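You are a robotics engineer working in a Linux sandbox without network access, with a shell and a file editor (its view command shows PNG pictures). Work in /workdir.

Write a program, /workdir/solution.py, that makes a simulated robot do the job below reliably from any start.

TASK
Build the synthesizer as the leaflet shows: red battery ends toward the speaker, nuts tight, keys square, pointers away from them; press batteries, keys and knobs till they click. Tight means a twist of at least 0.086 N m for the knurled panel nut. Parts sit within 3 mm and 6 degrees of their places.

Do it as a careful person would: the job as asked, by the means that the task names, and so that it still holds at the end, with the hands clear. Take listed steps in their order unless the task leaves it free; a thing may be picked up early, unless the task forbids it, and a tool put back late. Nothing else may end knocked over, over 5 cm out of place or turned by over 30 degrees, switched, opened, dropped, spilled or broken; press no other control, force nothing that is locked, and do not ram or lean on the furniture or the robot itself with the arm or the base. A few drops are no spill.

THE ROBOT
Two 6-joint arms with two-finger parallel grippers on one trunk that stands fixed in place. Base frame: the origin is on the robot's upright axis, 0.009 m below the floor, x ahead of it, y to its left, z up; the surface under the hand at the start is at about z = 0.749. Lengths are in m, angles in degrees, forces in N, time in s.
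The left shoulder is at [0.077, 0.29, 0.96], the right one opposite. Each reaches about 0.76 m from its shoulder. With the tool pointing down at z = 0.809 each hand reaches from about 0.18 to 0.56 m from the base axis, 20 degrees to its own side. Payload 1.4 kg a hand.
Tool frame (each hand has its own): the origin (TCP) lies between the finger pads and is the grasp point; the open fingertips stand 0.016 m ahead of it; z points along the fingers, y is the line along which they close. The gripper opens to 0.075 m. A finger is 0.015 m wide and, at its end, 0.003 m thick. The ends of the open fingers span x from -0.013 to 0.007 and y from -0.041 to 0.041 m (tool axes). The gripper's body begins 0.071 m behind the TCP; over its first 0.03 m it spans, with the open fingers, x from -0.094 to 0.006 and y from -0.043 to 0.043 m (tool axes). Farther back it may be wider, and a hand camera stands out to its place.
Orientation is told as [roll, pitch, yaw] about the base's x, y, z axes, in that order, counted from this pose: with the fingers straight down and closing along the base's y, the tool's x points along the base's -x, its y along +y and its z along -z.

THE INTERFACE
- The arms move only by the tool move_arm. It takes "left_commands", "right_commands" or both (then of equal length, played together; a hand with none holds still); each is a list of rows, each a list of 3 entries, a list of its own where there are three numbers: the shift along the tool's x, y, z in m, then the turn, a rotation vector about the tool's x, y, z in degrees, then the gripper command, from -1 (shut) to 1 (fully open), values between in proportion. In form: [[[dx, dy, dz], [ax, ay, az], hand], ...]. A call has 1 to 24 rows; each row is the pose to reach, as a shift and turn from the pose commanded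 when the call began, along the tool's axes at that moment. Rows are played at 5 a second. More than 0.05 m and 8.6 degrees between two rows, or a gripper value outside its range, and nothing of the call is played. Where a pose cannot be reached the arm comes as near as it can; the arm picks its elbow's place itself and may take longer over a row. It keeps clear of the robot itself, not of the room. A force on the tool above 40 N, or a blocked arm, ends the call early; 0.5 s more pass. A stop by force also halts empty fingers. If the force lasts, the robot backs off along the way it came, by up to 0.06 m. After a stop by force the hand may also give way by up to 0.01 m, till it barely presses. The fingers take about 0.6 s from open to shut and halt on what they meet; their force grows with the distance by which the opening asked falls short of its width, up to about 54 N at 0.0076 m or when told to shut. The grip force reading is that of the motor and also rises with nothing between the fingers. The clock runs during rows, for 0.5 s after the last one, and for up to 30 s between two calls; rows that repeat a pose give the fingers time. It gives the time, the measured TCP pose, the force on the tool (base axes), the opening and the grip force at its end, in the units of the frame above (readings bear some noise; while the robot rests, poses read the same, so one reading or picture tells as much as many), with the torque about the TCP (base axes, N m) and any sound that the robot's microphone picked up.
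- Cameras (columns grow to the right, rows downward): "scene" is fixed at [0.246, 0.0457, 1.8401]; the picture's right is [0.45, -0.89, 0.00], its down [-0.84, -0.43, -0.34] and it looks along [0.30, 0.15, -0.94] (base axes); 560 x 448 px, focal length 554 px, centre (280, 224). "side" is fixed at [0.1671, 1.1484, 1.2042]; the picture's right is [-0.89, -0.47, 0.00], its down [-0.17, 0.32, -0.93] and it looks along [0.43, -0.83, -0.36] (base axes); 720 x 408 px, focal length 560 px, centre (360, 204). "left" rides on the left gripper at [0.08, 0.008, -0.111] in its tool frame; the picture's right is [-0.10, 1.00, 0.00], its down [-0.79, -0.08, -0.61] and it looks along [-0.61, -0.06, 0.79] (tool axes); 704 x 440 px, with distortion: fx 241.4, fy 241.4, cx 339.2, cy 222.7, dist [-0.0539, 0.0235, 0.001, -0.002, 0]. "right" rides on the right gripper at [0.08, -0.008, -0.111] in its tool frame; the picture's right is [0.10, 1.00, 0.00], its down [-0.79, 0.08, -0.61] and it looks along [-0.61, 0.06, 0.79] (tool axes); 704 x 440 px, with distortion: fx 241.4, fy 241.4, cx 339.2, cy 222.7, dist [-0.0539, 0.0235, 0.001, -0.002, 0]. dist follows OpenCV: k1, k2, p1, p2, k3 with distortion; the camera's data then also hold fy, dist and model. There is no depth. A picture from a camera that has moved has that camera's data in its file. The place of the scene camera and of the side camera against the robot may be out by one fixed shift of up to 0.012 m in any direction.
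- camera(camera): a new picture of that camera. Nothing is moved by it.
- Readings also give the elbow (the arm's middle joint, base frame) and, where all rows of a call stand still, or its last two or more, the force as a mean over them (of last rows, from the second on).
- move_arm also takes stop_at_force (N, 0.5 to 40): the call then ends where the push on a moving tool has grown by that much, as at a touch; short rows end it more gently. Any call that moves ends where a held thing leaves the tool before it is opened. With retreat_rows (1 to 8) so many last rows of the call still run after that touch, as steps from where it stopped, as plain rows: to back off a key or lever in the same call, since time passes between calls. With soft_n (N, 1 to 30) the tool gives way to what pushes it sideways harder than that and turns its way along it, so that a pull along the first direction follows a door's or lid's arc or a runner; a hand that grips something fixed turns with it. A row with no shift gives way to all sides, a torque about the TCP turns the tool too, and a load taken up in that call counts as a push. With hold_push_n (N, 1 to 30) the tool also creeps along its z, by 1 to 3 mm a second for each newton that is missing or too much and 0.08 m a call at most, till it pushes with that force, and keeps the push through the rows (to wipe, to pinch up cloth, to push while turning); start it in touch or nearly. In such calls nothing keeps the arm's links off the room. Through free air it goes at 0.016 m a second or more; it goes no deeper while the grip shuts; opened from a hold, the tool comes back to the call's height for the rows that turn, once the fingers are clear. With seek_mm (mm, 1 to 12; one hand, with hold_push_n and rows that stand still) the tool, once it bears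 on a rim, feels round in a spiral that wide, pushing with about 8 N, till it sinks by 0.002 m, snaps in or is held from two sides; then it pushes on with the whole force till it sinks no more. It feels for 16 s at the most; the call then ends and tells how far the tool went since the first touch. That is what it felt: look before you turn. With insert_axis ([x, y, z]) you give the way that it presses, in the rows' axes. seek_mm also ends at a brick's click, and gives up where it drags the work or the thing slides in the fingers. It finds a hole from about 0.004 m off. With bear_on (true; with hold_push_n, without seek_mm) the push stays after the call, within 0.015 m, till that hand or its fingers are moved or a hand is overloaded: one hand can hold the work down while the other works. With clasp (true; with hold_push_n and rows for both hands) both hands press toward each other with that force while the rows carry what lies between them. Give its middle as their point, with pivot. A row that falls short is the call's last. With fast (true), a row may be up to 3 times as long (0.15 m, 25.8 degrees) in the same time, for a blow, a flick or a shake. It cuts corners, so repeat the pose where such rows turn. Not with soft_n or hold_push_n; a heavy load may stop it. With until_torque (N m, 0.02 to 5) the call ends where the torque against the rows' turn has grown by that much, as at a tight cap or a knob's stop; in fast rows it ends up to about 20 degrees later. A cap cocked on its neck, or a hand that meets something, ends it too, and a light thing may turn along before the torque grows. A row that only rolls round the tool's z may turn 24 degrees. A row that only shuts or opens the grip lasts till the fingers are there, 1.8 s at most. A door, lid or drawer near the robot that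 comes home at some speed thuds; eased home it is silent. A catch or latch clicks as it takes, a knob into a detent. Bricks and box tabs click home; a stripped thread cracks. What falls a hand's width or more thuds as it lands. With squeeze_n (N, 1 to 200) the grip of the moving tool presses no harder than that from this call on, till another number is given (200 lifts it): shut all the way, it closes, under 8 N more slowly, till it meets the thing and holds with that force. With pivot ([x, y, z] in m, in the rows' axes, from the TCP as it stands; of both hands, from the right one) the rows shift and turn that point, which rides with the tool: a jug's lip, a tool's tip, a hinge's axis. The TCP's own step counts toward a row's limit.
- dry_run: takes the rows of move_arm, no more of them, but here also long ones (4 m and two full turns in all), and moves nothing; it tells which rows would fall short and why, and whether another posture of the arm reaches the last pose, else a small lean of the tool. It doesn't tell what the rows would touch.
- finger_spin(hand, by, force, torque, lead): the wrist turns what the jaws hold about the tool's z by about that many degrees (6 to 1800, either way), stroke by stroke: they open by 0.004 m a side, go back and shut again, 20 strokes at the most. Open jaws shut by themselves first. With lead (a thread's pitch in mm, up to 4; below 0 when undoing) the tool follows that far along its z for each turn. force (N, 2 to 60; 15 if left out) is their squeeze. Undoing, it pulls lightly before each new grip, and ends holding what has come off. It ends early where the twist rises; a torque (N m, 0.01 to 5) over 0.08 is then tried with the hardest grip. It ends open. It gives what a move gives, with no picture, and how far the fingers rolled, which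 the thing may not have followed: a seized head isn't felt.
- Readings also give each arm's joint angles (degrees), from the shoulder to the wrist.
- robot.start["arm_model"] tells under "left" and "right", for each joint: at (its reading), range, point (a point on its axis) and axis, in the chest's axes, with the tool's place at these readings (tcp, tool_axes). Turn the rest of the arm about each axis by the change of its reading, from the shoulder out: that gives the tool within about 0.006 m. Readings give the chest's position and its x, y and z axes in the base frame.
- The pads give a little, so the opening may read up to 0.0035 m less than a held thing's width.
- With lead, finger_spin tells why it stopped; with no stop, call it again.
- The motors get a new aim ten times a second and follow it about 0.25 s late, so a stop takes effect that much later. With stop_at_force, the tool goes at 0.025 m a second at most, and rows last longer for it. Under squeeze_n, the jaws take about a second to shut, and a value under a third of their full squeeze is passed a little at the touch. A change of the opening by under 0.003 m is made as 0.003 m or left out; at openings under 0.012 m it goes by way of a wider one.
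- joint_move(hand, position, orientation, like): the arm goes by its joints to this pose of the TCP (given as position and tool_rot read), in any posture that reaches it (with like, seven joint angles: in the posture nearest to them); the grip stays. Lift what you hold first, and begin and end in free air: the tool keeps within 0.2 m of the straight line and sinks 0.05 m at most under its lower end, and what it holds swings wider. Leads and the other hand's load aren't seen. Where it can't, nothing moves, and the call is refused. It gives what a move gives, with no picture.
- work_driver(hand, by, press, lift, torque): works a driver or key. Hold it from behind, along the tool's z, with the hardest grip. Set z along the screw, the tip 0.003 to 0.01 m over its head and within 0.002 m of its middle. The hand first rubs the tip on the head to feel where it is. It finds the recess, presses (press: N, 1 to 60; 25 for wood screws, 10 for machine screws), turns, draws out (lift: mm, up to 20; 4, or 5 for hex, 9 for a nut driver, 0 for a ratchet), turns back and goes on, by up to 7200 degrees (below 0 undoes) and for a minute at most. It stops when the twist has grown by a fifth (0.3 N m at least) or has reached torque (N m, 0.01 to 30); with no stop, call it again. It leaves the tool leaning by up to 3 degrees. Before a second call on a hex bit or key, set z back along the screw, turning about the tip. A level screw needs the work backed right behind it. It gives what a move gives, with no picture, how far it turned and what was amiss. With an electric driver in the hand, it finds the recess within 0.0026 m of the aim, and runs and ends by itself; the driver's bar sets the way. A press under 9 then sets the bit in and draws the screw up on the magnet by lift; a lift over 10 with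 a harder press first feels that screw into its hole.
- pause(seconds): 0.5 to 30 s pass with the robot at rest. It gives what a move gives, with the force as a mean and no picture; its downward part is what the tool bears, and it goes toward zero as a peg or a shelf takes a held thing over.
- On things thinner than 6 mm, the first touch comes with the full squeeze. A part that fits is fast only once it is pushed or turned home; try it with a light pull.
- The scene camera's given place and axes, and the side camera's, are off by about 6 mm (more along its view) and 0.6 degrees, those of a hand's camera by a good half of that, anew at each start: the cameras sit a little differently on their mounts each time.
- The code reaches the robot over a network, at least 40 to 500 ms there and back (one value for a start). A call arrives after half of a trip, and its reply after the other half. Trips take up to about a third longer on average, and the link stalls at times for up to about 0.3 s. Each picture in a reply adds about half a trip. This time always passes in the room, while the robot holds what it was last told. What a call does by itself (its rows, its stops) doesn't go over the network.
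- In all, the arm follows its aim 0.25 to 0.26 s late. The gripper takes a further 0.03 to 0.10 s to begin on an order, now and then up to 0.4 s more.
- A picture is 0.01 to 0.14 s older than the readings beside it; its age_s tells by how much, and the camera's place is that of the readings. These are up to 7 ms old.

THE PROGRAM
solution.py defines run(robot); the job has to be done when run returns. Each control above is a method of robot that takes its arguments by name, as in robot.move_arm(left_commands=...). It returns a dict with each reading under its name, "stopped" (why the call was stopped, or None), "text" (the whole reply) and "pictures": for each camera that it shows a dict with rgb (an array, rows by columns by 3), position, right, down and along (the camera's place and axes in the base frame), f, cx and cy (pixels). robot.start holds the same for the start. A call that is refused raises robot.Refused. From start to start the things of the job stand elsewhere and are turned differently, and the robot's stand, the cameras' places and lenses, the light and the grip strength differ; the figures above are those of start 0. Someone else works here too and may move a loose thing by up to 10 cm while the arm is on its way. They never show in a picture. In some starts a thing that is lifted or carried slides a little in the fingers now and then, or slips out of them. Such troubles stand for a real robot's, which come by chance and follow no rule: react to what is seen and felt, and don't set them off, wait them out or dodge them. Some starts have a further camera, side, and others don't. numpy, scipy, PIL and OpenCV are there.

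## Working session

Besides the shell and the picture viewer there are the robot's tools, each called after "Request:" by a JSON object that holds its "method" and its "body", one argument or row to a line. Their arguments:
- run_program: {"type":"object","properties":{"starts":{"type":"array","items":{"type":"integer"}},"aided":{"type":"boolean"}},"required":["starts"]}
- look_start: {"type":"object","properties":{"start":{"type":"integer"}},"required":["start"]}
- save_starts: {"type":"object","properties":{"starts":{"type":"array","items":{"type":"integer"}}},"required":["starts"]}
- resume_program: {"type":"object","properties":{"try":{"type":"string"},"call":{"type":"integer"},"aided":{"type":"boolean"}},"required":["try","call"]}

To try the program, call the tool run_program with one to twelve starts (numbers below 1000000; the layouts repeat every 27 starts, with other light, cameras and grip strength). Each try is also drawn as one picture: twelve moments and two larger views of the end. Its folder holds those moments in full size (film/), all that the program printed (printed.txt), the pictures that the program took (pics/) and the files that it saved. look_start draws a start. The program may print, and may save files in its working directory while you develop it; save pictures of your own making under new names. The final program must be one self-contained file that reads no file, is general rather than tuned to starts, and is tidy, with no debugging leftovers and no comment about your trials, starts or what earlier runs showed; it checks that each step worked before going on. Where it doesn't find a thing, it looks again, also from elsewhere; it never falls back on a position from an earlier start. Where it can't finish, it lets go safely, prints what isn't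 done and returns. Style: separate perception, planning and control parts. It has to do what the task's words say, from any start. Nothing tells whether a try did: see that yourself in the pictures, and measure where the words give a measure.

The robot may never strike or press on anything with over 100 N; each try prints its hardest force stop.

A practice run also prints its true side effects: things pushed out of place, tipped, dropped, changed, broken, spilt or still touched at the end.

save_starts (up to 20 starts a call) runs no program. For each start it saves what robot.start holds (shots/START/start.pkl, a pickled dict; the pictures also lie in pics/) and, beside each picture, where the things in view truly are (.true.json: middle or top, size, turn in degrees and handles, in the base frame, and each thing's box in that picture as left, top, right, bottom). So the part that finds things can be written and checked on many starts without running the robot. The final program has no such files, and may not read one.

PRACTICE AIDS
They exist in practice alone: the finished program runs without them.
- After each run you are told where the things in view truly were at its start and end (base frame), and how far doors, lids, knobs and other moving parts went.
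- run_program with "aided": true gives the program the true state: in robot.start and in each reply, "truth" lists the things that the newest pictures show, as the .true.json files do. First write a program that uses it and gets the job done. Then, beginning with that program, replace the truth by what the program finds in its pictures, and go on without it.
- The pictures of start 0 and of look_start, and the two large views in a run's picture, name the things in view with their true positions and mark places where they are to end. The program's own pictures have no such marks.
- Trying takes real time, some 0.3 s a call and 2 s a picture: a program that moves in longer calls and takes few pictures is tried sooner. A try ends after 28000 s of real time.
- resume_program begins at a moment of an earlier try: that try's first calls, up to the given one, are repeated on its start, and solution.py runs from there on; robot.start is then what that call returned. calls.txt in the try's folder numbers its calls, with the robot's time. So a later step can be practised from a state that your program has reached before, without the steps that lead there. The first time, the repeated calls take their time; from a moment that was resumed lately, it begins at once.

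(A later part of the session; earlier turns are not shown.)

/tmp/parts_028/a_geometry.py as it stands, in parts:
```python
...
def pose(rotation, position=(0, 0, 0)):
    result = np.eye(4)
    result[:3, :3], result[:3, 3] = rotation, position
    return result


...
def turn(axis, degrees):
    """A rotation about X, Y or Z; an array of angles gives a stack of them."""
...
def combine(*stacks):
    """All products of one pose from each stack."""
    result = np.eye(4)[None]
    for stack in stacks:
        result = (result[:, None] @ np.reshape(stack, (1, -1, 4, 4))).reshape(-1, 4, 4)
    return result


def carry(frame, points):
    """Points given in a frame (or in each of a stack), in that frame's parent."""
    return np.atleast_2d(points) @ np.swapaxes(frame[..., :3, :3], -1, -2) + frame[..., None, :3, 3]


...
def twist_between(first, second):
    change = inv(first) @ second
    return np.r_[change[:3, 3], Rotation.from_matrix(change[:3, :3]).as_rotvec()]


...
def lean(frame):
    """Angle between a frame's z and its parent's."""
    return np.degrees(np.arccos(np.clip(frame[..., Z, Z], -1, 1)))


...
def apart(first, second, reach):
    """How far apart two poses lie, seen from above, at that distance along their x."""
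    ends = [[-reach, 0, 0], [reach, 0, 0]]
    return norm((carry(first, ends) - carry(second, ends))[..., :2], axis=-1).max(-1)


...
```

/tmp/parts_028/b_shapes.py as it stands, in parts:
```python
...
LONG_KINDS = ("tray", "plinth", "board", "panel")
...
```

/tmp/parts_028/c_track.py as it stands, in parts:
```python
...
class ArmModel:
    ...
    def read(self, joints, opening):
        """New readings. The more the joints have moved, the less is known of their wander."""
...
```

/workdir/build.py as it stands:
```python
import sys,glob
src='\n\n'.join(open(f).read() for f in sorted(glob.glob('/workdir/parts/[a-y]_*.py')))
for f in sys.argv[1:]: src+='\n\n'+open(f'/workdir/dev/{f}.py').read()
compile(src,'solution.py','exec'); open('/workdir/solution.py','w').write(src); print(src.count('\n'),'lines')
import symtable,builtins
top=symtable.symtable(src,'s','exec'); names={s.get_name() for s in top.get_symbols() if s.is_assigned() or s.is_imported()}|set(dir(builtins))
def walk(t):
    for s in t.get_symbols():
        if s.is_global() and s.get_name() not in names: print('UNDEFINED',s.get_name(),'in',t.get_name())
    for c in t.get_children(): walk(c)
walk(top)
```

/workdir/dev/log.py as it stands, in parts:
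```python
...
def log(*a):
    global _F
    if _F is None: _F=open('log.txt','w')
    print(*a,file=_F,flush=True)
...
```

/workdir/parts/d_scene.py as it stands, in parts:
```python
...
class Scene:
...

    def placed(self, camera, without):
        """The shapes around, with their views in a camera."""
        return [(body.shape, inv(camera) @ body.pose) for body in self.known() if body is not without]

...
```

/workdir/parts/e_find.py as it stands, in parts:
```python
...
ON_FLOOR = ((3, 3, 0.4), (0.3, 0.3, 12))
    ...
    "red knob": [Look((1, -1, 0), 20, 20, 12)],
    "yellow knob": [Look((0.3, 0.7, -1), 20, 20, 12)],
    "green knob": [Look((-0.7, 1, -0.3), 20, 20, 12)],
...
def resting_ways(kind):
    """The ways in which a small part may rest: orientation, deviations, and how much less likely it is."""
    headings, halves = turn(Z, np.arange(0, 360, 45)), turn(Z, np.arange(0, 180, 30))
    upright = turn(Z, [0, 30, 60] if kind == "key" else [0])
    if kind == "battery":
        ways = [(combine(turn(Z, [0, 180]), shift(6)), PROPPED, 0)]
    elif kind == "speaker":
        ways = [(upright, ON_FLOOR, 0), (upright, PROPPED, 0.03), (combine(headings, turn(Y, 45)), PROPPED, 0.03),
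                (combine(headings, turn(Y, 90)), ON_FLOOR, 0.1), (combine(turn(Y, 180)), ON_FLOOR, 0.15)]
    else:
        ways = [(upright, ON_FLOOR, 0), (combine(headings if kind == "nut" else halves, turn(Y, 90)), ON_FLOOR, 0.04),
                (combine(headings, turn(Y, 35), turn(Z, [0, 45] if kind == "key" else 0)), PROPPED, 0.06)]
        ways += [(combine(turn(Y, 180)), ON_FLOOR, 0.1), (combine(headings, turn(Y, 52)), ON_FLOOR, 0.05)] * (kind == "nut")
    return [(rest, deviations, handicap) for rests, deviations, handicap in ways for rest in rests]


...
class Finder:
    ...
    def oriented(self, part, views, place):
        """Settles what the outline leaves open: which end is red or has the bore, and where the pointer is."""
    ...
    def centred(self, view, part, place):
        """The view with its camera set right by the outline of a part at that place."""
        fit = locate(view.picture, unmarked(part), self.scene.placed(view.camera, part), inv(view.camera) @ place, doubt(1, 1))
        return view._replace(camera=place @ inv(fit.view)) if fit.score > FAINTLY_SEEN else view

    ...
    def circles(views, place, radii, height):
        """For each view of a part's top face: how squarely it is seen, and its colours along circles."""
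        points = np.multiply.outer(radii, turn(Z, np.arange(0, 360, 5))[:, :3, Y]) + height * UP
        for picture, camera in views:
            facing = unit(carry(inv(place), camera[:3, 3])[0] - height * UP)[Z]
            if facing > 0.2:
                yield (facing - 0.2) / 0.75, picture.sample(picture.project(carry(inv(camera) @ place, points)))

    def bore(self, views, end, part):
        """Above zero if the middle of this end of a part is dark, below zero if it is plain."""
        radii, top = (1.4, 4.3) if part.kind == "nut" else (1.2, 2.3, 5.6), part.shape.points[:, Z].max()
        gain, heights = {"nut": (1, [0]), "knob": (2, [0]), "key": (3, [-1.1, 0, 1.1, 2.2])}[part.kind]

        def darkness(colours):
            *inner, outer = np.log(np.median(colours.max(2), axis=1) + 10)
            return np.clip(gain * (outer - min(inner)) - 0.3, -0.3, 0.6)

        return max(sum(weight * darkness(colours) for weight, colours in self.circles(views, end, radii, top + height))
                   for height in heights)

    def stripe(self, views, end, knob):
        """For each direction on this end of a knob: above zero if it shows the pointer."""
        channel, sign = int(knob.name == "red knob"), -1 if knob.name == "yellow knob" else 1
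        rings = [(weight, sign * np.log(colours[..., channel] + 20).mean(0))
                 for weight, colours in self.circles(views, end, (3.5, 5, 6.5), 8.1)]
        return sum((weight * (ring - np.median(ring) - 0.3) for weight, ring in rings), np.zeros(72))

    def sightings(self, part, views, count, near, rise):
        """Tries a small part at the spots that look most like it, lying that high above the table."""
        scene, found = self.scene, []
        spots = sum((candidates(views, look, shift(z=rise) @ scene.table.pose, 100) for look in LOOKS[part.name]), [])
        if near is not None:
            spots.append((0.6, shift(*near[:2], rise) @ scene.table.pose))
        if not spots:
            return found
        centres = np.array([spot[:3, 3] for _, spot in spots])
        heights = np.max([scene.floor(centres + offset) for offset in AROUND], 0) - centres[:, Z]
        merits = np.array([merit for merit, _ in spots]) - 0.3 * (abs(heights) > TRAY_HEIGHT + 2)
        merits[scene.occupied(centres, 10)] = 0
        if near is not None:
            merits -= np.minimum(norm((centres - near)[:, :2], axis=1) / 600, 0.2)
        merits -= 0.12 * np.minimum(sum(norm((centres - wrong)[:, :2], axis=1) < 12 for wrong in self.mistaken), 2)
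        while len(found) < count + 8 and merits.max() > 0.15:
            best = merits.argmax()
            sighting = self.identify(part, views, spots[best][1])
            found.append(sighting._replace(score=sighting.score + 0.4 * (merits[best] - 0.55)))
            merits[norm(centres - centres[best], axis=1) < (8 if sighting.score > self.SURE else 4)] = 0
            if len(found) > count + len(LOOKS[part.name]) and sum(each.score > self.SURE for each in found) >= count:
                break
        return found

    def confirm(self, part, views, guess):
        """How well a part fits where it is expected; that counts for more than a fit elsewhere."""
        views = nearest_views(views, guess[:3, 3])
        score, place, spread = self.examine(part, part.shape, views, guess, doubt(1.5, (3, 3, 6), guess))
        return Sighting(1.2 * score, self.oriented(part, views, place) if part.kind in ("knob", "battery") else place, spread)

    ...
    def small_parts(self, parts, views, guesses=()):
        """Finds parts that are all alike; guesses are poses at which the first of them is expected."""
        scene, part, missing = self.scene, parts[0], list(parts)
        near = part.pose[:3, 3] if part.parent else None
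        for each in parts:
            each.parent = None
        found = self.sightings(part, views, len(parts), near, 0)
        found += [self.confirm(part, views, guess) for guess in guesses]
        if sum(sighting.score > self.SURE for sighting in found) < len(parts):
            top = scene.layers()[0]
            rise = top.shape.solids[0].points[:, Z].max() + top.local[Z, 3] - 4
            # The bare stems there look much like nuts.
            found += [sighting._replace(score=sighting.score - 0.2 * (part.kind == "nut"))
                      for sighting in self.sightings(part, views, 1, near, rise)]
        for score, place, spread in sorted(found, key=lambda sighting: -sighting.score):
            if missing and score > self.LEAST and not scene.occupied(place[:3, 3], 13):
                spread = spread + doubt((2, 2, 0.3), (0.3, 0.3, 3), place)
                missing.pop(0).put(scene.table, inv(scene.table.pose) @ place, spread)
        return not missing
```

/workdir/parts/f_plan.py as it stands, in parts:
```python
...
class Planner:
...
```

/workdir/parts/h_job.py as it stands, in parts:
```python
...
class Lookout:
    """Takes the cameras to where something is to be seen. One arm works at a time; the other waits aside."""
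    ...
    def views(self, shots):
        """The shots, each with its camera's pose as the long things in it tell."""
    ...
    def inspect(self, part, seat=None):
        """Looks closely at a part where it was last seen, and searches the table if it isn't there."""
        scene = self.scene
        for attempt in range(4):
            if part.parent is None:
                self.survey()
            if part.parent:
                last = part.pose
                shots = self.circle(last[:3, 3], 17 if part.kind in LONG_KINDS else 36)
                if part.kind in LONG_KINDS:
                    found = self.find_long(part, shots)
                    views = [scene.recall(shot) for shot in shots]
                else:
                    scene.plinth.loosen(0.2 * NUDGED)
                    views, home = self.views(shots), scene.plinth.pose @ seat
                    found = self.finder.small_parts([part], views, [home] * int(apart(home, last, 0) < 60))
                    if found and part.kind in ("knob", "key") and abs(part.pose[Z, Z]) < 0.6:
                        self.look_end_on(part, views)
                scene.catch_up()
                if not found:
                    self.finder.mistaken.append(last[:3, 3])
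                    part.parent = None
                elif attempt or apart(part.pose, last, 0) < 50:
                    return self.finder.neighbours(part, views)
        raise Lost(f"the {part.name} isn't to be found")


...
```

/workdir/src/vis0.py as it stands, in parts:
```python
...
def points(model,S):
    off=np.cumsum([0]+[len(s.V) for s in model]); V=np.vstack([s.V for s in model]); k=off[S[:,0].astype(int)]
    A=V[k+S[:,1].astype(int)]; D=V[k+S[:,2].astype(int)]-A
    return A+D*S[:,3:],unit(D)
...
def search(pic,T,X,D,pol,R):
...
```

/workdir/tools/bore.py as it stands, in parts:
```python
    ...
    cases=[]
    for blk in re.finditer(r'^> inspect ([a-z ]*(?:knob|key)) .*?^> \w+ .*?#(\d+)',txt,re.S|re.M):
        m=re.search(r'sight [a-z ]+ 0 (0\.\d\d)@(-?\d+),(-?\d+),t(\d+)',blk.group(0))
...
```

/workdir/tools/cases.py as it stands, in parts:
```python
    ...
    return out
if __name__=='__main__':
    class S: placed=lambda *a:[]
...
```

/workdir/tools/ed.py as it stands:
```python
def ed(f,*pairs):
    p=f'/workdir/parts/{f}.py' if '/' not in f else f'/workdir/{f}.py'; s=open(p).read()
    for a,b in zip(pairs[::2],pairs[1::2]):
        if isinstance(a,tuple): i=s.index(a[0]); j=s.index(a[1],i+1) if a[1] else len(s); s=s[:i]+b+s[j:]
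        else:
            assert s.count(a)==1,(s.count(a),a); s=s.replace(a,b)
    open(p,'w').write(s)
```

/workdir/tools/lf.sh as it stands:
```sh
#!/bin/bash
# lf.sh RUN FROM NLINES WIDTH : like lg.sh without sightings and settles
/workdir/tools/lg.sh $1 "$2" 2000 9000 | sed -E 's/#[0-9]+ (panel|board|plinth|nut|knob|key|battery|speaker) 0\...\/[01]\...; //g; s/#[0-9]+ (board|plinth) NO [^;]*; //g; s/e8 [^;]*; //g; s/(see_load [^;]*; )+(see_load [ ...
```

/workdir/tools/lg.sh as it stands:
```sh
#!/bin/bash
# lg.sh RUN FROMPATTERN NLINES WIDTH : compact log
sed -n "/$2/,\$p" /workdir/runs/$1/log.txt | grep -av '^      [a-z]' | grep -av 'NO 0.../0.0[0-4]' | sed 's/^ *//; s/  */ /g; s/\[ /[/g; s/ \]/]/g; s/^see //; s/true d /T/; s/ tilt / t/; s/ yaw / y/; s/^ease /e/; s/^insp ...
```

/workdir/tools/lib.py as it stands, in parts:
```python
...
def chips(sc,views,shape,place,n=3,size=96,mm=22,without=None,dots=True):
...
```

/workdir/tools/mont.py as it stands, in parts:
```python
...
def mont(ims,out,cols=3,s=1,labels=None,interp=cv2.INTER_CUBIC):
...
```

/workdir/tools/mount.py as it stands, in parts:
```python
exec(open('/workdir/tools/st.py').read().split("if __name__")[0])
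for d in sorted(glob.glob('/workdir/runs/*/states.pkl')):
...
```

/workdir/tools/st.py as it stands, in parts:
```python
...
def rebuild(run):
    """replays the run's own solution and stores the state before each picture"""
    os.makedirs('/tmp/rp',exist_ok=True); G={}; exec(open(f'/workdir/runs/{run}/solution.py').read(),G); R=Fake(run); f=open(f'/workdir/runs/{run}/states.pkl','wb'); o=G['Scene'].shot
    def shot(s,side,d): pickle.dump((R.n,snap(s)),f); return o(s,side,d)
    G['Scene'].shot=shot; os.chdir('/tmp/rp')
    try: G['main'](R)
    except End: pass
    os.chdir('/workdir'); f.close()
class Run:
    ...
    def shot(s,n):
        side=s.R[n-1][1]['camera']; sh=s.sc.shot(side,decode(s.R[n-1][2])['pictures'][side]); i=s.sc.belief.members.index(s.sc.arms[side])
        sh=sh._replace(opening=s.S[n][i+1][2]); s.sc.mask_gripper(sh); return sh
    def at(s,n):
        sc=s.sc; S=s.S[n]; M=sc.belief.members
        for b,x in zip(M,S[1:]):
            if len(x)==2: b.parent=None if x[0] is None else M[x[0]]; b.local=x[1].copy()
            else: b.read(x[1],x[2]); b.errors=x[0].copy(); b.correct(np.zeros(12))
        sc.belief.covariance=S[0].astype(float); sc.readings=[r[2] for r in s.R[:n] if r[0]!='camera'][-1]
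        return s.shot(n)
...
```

```bash
cd /workdir && python - <<'E'
exec(open('tools/ed.py').read())
ed('e_find',('''        radii, top = (1.4, 4.3''','''    def stripe('''),'''        radii, gain, heights = {"nut": ((1.4, 4.3), 1, [0]), "knob": ((2.1, 5.6), 2, [0]),
                                "key": ((1.6, 5.6), 3, [-1.1, 0, 1.1, 2.2])}[part.kind]
        return max(sum(weight * np.clip(gain * np.diff(np.log(np.median(colours.max(2), axis=1) + 10))[0] - 0.3, -0.3, 0.6)
                       for weight, colours in self.circles(views, end, radii, height))
                   for height in part.shape.points[:, Z].max() + heights)

''')
E
python tools/cases.py | sed -E 's/ w0\.[0-2][^;]*;//g'
cat > /tmp/up.py <<'E'
exec(open('/workdir/tools/st.py').read().split("if __name__")[0])
import re
for d in sorted(glob.glob('/workdir/runs/02[78]*/states.pkl')):
    run=d.split('/')[-2]; txt=open(d.replace('states.pkl','log.txt'),errors='ignore').read(); r=None; s=''
    for name in ('yellow knob','key'):
        m=re.search(r'^> inspect '+name+r' .*?sight [a-z ]+ 0 (0\.\d\d)@(-?\d+),(-?\d+),t(\d+).*?^> \w+ .*?#(\d+)',txt,re.S|re.M)
        if not m: continue
        r=r or Run(run); n=int(m.group(5)); x,y=float(m.group(2)),float(m.group(3))
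        ns=[k for k in r.S if k<=n][-3:]; r.at([k for k in r.S if k>n][0]); sc=r.sc; S=[r.shot(k) for k in ns]
        part=min([b for b in sc.parts if b.name==name],key=lambda b:norm(b.pose[:2,3]-[x,y])); Lk=Lookout(None,sc,Planner(sc)); V=Lk.views(S); F=Lk.finder; p=part.pose
        o=F.oriented(part,V,p); V=[F.centred(v,part,p) for v in V]
        s+=f' {name[:3]} t{lean(p):.0f} b{F.bore(V,p,part):+.2f}'+(f' s{F.stripe(V,p,part).max():+.2f}' if name!='key' else '')+f' d{np.degrees(norm(twist_between(p,o)[3:])):.1f}'
    print(run[9:],s,flush=True)
E
python /tmp/up.py
```

```text
0 yell  | | w0.30 b-0.26 s-0.19; w0.75 b+0.41 s-0.18;
1 yell  | w0.32 b-0.11 s+0.05; | w0.70 b+0.60 s-0.08;
2 gree  | w0.37 b-0.30 s+0.60; w0.80 b-0.25 s+0.52; |
3 blue  | w0.74 b-0.28 s+0.68; w0.51 b-0.30 s+0.64; |
4 blue  | w0.50 b-0.28 s+0.65; w0.75 b-0.24 s+0.68; |
5 red   | | w0.30 b+0.34 s-0.21; w0.71 b+0.52 s-0.25; w0.41 b+0.43 s-0.23;
6 red   | | w0.33 b+0.42 s-0.22; w0.31 b+0.36 s-0.23; w0.76 b+0.56 s-0.22;
7 yell  | w0.47 b-0.25 s+0.22; w0.37 b-0.18 s+0.03; |
8 yell  | w0.38 b-0.26 s+0.09; w0.34 b-0.13 s+0.07; |
9 yell  | w0.33 b-0.13 s+0.06; w0.35 b-0.17 s+0.07; |
10 gree  | | w0.32 b+0.28 s-0.23; w0.80 b+0.60 s-0.19;
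11 key  | w0.44 b-0.06; w0.77 b-0.30; |
12 key  | w0.36 b-0.09; w0.78 b-0.27; |
13 gree  | w0.49 b-0.30 s+0.24; w0.47 b-0.30 s+0.26; |
14 gree  | w0.47 b-0.23 s+0.24; w0.44 b-0.25 s+0.24; |
15 blue  | w0.39 b-0.25 s+0.59; w0.76 b-0.28 s+0.62; |
16 key  | w0.33 b+0.02; w0.49 b+0.29; w0.82 b-0.30; |
17 key  | | w0.38 b+0.62; w0.75 b+0.61;
18 key  | w0.38 b-0.23; w0.75 b-0.30; |
19 gree  | w0.34 b-0.30 s+0.75; w0.76 b-0.30 s+0.65; |
20 key  | w0.39 b-0.29; w0.80 b-0.25; |
108  yel t0 b-0.61 s+0.86 d0.5 key t0 b-0.71 d0.0
109  yel t0 b-0.60 s+1.23 d0.1 key t28 b-0.64 d0.0
110  yel t0 b-0.49 s+0.94 d0.2 key t0 b-0.70 d0.0
111  yel t0 b-0.59 s+0.43 d0.4 key t38 b-0.43 d0.0
112  yel t0 b-0.43 s+1.01 d0.3 key t0 b-0.71 d0.0
113 
114  yel t0 b-0.43 s+1.07 d0.6 key t0 b-0.65 d0.0
115  yel t0 b-0.69 s+0.73 d0.2 key t0 b-0.63 d0.0
116  yel t0 b-0.53 s+0.79 d0.4 key t0 b-0.59 d0.0
117  yel t0 b-0.63 s+0.92 d0.3 key t0 b-0.69 d0.0
118  yel t0 b-0.53 s+0.94 d0.1 key t0 b-0.59 d0.0
119 
120  yel t91 b+0.00 s+0.00 d179.8 key t0 b-0.70 d0.0
121  yel t0 b-0.54 s+1.12 d0.4 key t0 b-0.71 d0.0
122 
123  yel t0 b-0.63 s+0.64 d0.0 key t0 b-0.67 d0.0
124  yel t0 b-0.46 s+0.78 d0.4 key t0 b-0.69 d0.0
125  yel t0 b-0.46 s+1.31 d0.2 key t0 b-0.65 d0.0
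126  yel t0 b-0.58 s+0.65 d0.1 key t0 b-0.68 d0.0
127  yel t0 b-0.57 s+1.19 d0.2 key t29 b-0.52 d0.0
```

```bash
cd /workdir && cat > tools/id.py <<'E'
# id.py RUN n name x y ... : re-identifies a small part from the three shots up to n; chips -> /tmp/a.png
exec(open('/workdir/tools/st.py').read().split("if __name__")[0])
if os.environ.get('PATCH'): exec(open(os.environ['PATCH']).read())
A=sys.argv[1:]; ims=[]
for run,n,name,x,y in zip(*[iter(A)]*5):
    r=Run(run); n=int(n); ns=[k for k in r.S if k<=n][-3:]; r.at([k for k in r.S if k>n][0]); sc=r.sc; S=[r.shot(k) for k in ns]
    part=min([b for b in sc.parts if b.name.startswith(name)],key=lambda b:norm(b.pose[:2,3]-[float(x),float(y)])); Lk=Lookout(None,sc,Planner(sc)); V=Lk.views(S); F=Lk.finder
    T=[]; ex=F.examine
    def examine(*a): s=ex(*a); T.append(s); return s
    F.examine=examine; par=part.parent; part.parent=None; near=np.array([float(x),float(y),part.pose[2,3]])
    best=max(F.sightings(part,V,1,near,0 if near[2]-sc.table.pose[2,3]<40 else 51),key=lambda s:s.score); T.sort(key=lambda s:-s.score); seen={}
    for s in T: seen.setdefault(round(lean(s.place)/30),s)
    print(run,n,f'{best.score:.2f}',*[f'{s.score:.2f}@{s.place[:3,3].round()} t{lean(s.place):.0f}' for s in seen.values()])
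    ims.append(chips(sc,V,part.shape,best.place,size=150,mm=22,without=part,dots=0))
    for s in list(seen.values())[:2]: ims.append(chips(sc,V,part.shape,s.place,size=150,mm=22,without=part))
mont(ims,'/tmp/a.png',3,1,['']*len(ims))
E
python tools/id.py 028_start124 829 key 547 -284 028_start124 902 key 278 -67
```

```text
028_start124 829 0.45 0.44@[ 547. -286.  754.] t90 0.42@[ 547. -284.  751.] t0
028_start124 902 0.44 0.58@[278. -71. 808.] t90 0.53@[279. -68. 805.] t0 0.47@[347. -71. 768.] t48 0.31@[356. -63. 757.] t24
```

View /tmp/a.png

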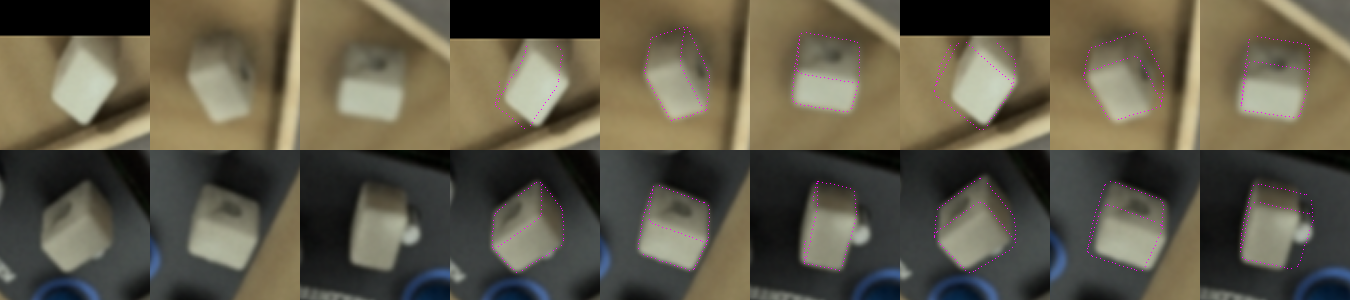

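```bash
cd /workdir && python - <<'E' > /tmp/args
import re,glob
for d in sorted(glob.glob('/workdir/runs/02[678]*/states.pkl')):
    run=d.split('/')[-2]; txt=open(d.replace('states.pkl','log.txt'),errors='ignore').read()
    M=[m for m in re.finditer(r'^> inspect key [^\n]*\n +sight key 0 (0\.\d\d)@(-?\d+),(-?\d+),t(\d+)[^>]*?tilt 0\][^>]*^> \w+ .*?#(\d+)',txt,re.S|re.M) if float(m.group(1))>0.4]
    if M: m=min(M,key=lambda m:m.group(1)); print(run,m.group(5),'key',m.group(2),m.group(3))
E
python tools/id.py $(cat /tmp/args) | sed -E 's/@\[[^]]*\]//g'
```

```text
026_start107 703 0.74 0.69 t0 0.42 t90
026_start44 781 0.69 0.65 t0 0.46 t90 0.26 t27
026_start53 803 0.69 0.64 t0 0.48 t90 0.46 t74 0.36 t20
026_start71 867 0.71 0.66 t0 0.50 t90
026_start75 1840 0.56 0.61 t0 0.56 t90
026_start76 776 0.68 0.64 t0 0.37 t90
026_start80 698 0.76 0.72 t0 0.42 t90 0.00 t35
026_start82 745 0.74 0.67 t0 0.42 t90
026_start90 793 0.76 0.70 t0 0.46 t90 0.00 t35
026_start98 795 0.71 0.63 t0 0.55 t90
027_start108 1282 0.74 0.71 t0 0.44 t90
027_start109 868 0.67 0.60 t0 0.42 t90
027_start110 597 0.77 0.74 t0 0.51 t90 0.29 t65 0.28 t19
027_start111 908 0.72 0.67 t0 0.48 t90
027_start112 675 0.71 0.69 t0 0.48 t90
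027_start114 1539 0.70 0.65 t0 0.48 t42 0.47 t90 0.33 t54
027_start115 590 0.77 0.82 t0 0.51 t29 0.50 t90 0.37 t70
027_start116 741 0.67 0.61 t2 0.49 t40 0.49 t90 0.25 t48
027_start117 940 0.66 0.66 t2 0.62 t45 0.62 t45 0.47 t90
028_start118 697 0.71 0.69 t0 0.48 t90
028_start120 886 0.80 0.73 t0 0.51 t90
028_start121 809 0.73 0.71 t0 0.49 t90
028_start124 981 0.47 0.51 t0 0.47 t90
028_start125 827 0.74 0.69 t0 0.51 t90
028_start126 679 0.66 0.75 t0 0.62 t90
028_start127 711 0.61 0.58 t0 0.34 t90
```

```bash
cd /workdir && python - <<'E'
import re,glob,numpy as np
for d in sorted(glob.glob('/workdir/runs/0*/log.txt')):
    txt=open(d,errors='ignore').read(); out={}
    T=[(np.array([float(m.group(1)),float(m.group(2))]),np.radians(float(m.group(3)))) for m in re.finditer(r'tray in table \[ *(-?[\d.]+) +(-?[\d.]+)[^]]*\] \[ *(-?[\d.]+)',txt)][:2]
    for l in re.finditer(r'sight ([a-z ]+) (\d+) (.*)',txt):
        for s,x,y in re.findall(r'(-?\d\.\d\d)@(-?\d+),(-?\d+)',l.group(3)):
            p=np.array([float(x),float(y)]); r=np.hypot(p[0]-60,abs(p[1])-300); b=[(p-c)@[np.cos(a),np.sin(a)] for c,a in sorted(T,key=lambda t:np.linalg.norm(p-t[0]))]
            if float(s)>0.33 and (r>585 or b[0]>140): k=(l.group(1),round(p[0]/40),round(p[1]/40)); out[k]=max(out.get(k,''),f'{s} {l.group(1)[:6]}@{x},{y} r{r:.0f} b{b[0]:.0f}')
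    if out: print(d[14:26],'; '.join(sorted(out.values())[::-1][:5]))
E
```

```text
026_start107 0.79 key@592,1 r610 b41; 0.70 batter@644,547 r634 b-41; 0.35 speake@629,548 r621 b-55
026_start44/ 0.78 key@600,58 r592 b45; 0.69 key@575,10 r591 b26
026_start53/ 0.83 key@592,0 r611 b41; 0.73 batter@643,547 r633 b-42; 0.34 speake@625,543 r615 b-58
026_start71/ 0.74 key@598,55 r591 b44; 0.74 key@574,7 r592 b25
026_start76/ 0.75 speake@618,508 r596 b-153; 0.67 batter@693,385 r639 b-29
026_start80/ 0.80 key@593,1 r611 b43; 0.74 batter@643,546 r633 b-48
026_start82/ 0.42 speake@758,262 r699 b221
026_start98/ 0.84 key@601,56 r593 b50; 0.80 key@577,7 r594 b30
027_start108 0.58 nut@631,630 r660 b10
027_start109 0.38 speake@767,313 r707 b218
027_start110 0.35 nut@683,313 r623 b238; 0.34 speake@674,342 r615 b230
027_start111 0.69 speake@618,507 r595 b-28
027_start113 0.35 speake@689,236 r632 b221
028_start118 0.42 speake@719,294 r659 b194
028_start119 0.49 nut@757,295 r697 b256; 0.42 green @621,481 r589 b105; 0.37 nut@560,620 r594 b32
028_start122 0.57 speake@694,421 r645 b250; 0.54 speake@674,363 r617 b225; 0.48 speake@710,421 r661 b266; 0.48 speake@705,418 r656 b260; 0.44 key@797,459 r754 b356
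028_start124 0.47 key@724,304 r664 b250; 0.43 key@722,280 r662 b248; 0.37 speake@723,263 r664 b248
028_start125 0.79 key@600,57 r592 b46; 0.75 key@575,8 r592 b27
029_start128 0.62 key@571,-5 r590 b23; 0.43 green @623,479 r591 b114
029_start130 0.58 speake@616,509 r594 b-145; 0.50 batter@693,388 r639 b-22; 0.37 nut@664,377 r609 b-43
029_start134 0.66 key@591,1 r609 b40; 0.56 batter@641,545 r631 b-45
029_start136 0.45 speake@768,313 r708 b218
029_start137 0.42 speake@692,320 r632 b240
029_start146 0.35 green @619,475 r586 b100; 0.34 red kn@637,-23 r640 b132
030_start124 0.34 speake@721,263 r662 b246
```

```bash
cd /workdir && python - <<'E'
exec(open('tools/ed.py').read())
ed('d_scene','''    def placed(self, camera, without):''','''    def beyond_trays(self, point):
        """Whether a point lies farther out than the tray next to it, as the leaflet with its drawings does."""
        offsets = [carry(inv(tray.pose), point)[0] for tray in self.trays if tray.parent]
        return bool(offsets) and min(offsets, key=norm)[X] > 175

    def placed(self, camera, without):''')
ed('e_find','''            found.append(sighting._replace(score=sighting.score + 0.4 * (merits[best] - 0.55)))
''','''            credit = 0.4 * (merits[best] - 0.55) - 0.25 * scene.beyond_trays(centres[best])
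            found.append(sighting._replace(score=sighting.score + credit))
''','''        found += [self.confirm(part, views, guess) for guess in guesses]
''','''        for guess in guesses:
            sighting = self.confirm(part, views, guess)
            found += [sighting] * int(apart(sighting.place, guess, 0) < 5)
''','''        ways = [(upright, ON_FLOOR, 0), (combine(headings if kind == "nut" else halves, turn(Y, 90)), ON_FLOOR, 0.04),
''','''        lying = combine(headings if kind == "nut" else halves, turn(Y, 90))
        ways = [(upright, ON_FLOOR, 0), (lying, ON_FLOOR, 0.04 * (kind != "key")),
''')
ed('h_job','elif attempt or apart(part.pose, last, 0) < 50:','elif attempt > 1 or apart(part.pose, last, 0) < (50 if attempt or part.kind in LONG_KINDS else 25):')
E
python build.py log job verdict; tools/lf.sh 028_start122 'install speaker' 60 260 | tail -25
```

```text
2385 lines
!! pick Setback the speaker isn't where it was #148; 
> inspect speaker #150; sight speaker 0 0.41@685,426,t52 0.38@697,457,t38; sight speaker 14 0.23@677,369,t41; sight speaker 0 0.57@686,426,t53 0.39@693,444,t36; in table [685.9 425.6 21.8] [1.2 53.1 6.][T[362.9 -258.4 8.6] y73.2 t49]; 
> pick speaker Move(13.0 left w40 t90 x-10 relay to [256. -12. 755.] -120) #162; #164 speaker NO 0.23/0.72; 
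!! pick Setback the speaker isn't where it was #164; 
> inspect speaker #166; sight speaker 0 0.57@694,421,t41 0.41@724,443,t48; in table [694.3 421.5 26.4] [1. 40. 7.2][T[371.3 -262.5 13.2] y73.0 t49]; 
> pick speaker Move(13.0 left w40 t90 x-12 relay to [256. -12. 755.] -120) #172; #174 speaker NO 0.22/0.72; 
!! pick Setback the speaker isn't where it was #174; 
> inspect speaker #176; sight speaker 0 0.48@705,418,t37 0.41@736,444,t29; in table [705.2 418.3 22.2] [-1.3 36.5 6.3][T[382.2 -265.7 8.9] y70.7 t49]; 
> pick speaker Move(15.5 left w40 t80 x-10 relay to [256. -12. 755.] -120) #182; #188 speaker NO 0.21/0.67; grip 0.0 ; 
!! pick Setback the speaker isn't well between the fingers #197; 
> inspect speaker #199; sight speaker 0 0.48@710,421,t39; in table [709.7 421.4 13.3] [31.9 35.9 15.9][T[386.7 -262.6 -0.] y103.9 t49]; 
> pick speaker Move(17.3 left w40 t90 x-12 relay to [256. -12. 755.] -120) #205; #207 speaker NO 0.18/0.71; 
!! pick Setback the speaker isn't where it was #207; 
> inspect speaker #209; sight speaker 0 0.41@710,417,t39; sight speaker 14 0.29@710,417,t39; in table [710.2 417.1 12.4] [32.8 36. 16.8][T[387.2 -266.9 -0.9] y104.8 t49]; 
> pick speaker Move(21.5 left w40 t90 x-12 relay to [256. -12. 755.] -120) #215; #217 speaker NO 0.20/0.72; #221 speaker NO 0.16/0.68; grip 0.0 ; 
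!! pick Setback the speaker isn't well between the fingers #224; 
> inspect speaker #226; sight speaker 0 0.29@708,423,t40; sight speaker 14; 
> survey #232; sight speaker 0 0.94@338,678,t49 0.33@336,667,t35; sight red knob 0 0.67@305,-118,t0 -0.10@512,728,t0; sight yellow knob 0 0.38@308,-32,t0 0.10@416,-185,t0; sight yellow knob 14 0.26@582,-23,t90 -0.00@416,-185,t0; sight green knob 0 0.46@415,-18
> pick speaker Move(3.5 left w40 t50 x-9 relay to [328. 324. 755.] 60) #280; grip 38.5 ; 
> lay speaker Move(3.5 left w40 t50 x-9 relay to [328. 324. 755.] 60) #289; L True [-0.3 -0.2 -2.5 -0.1 -0.2 -0.1]; e5 [-0.9 0.3 0.2] ; 
> inspect speaker #294; sight speaker 0 0.81@324,316,t0 0.57@323,317,t0; in table [323.9 315.7 10.2] [-1. -0.3 -0.1][T[10.9 -7.3 1.2] y73.0 t0]; 
> pick speaker Move(0.2 left w40 t0 x0 final to [326. 169. 773.] -75) #301; grip 39.0 ; 
> fit speaker Move(0.2 left w40 t0 x0 final to [326. 169. 773.] -75) #308; L True [-0.3 0. -0.5 -0.1 -0.4 0.2]; e2 [0.4 -0.3 3.3] o0; fit False ; sits True [0.2 0. 0.3 1.3 -0.5 59.9] [T[9.5 -6.8 1.5] y71.4 t0]; 
!! install Lost the speaker can't be brought home #317; 
LEFT 14; mem 289 cpu 176 calls 320 time 668.4; 
```

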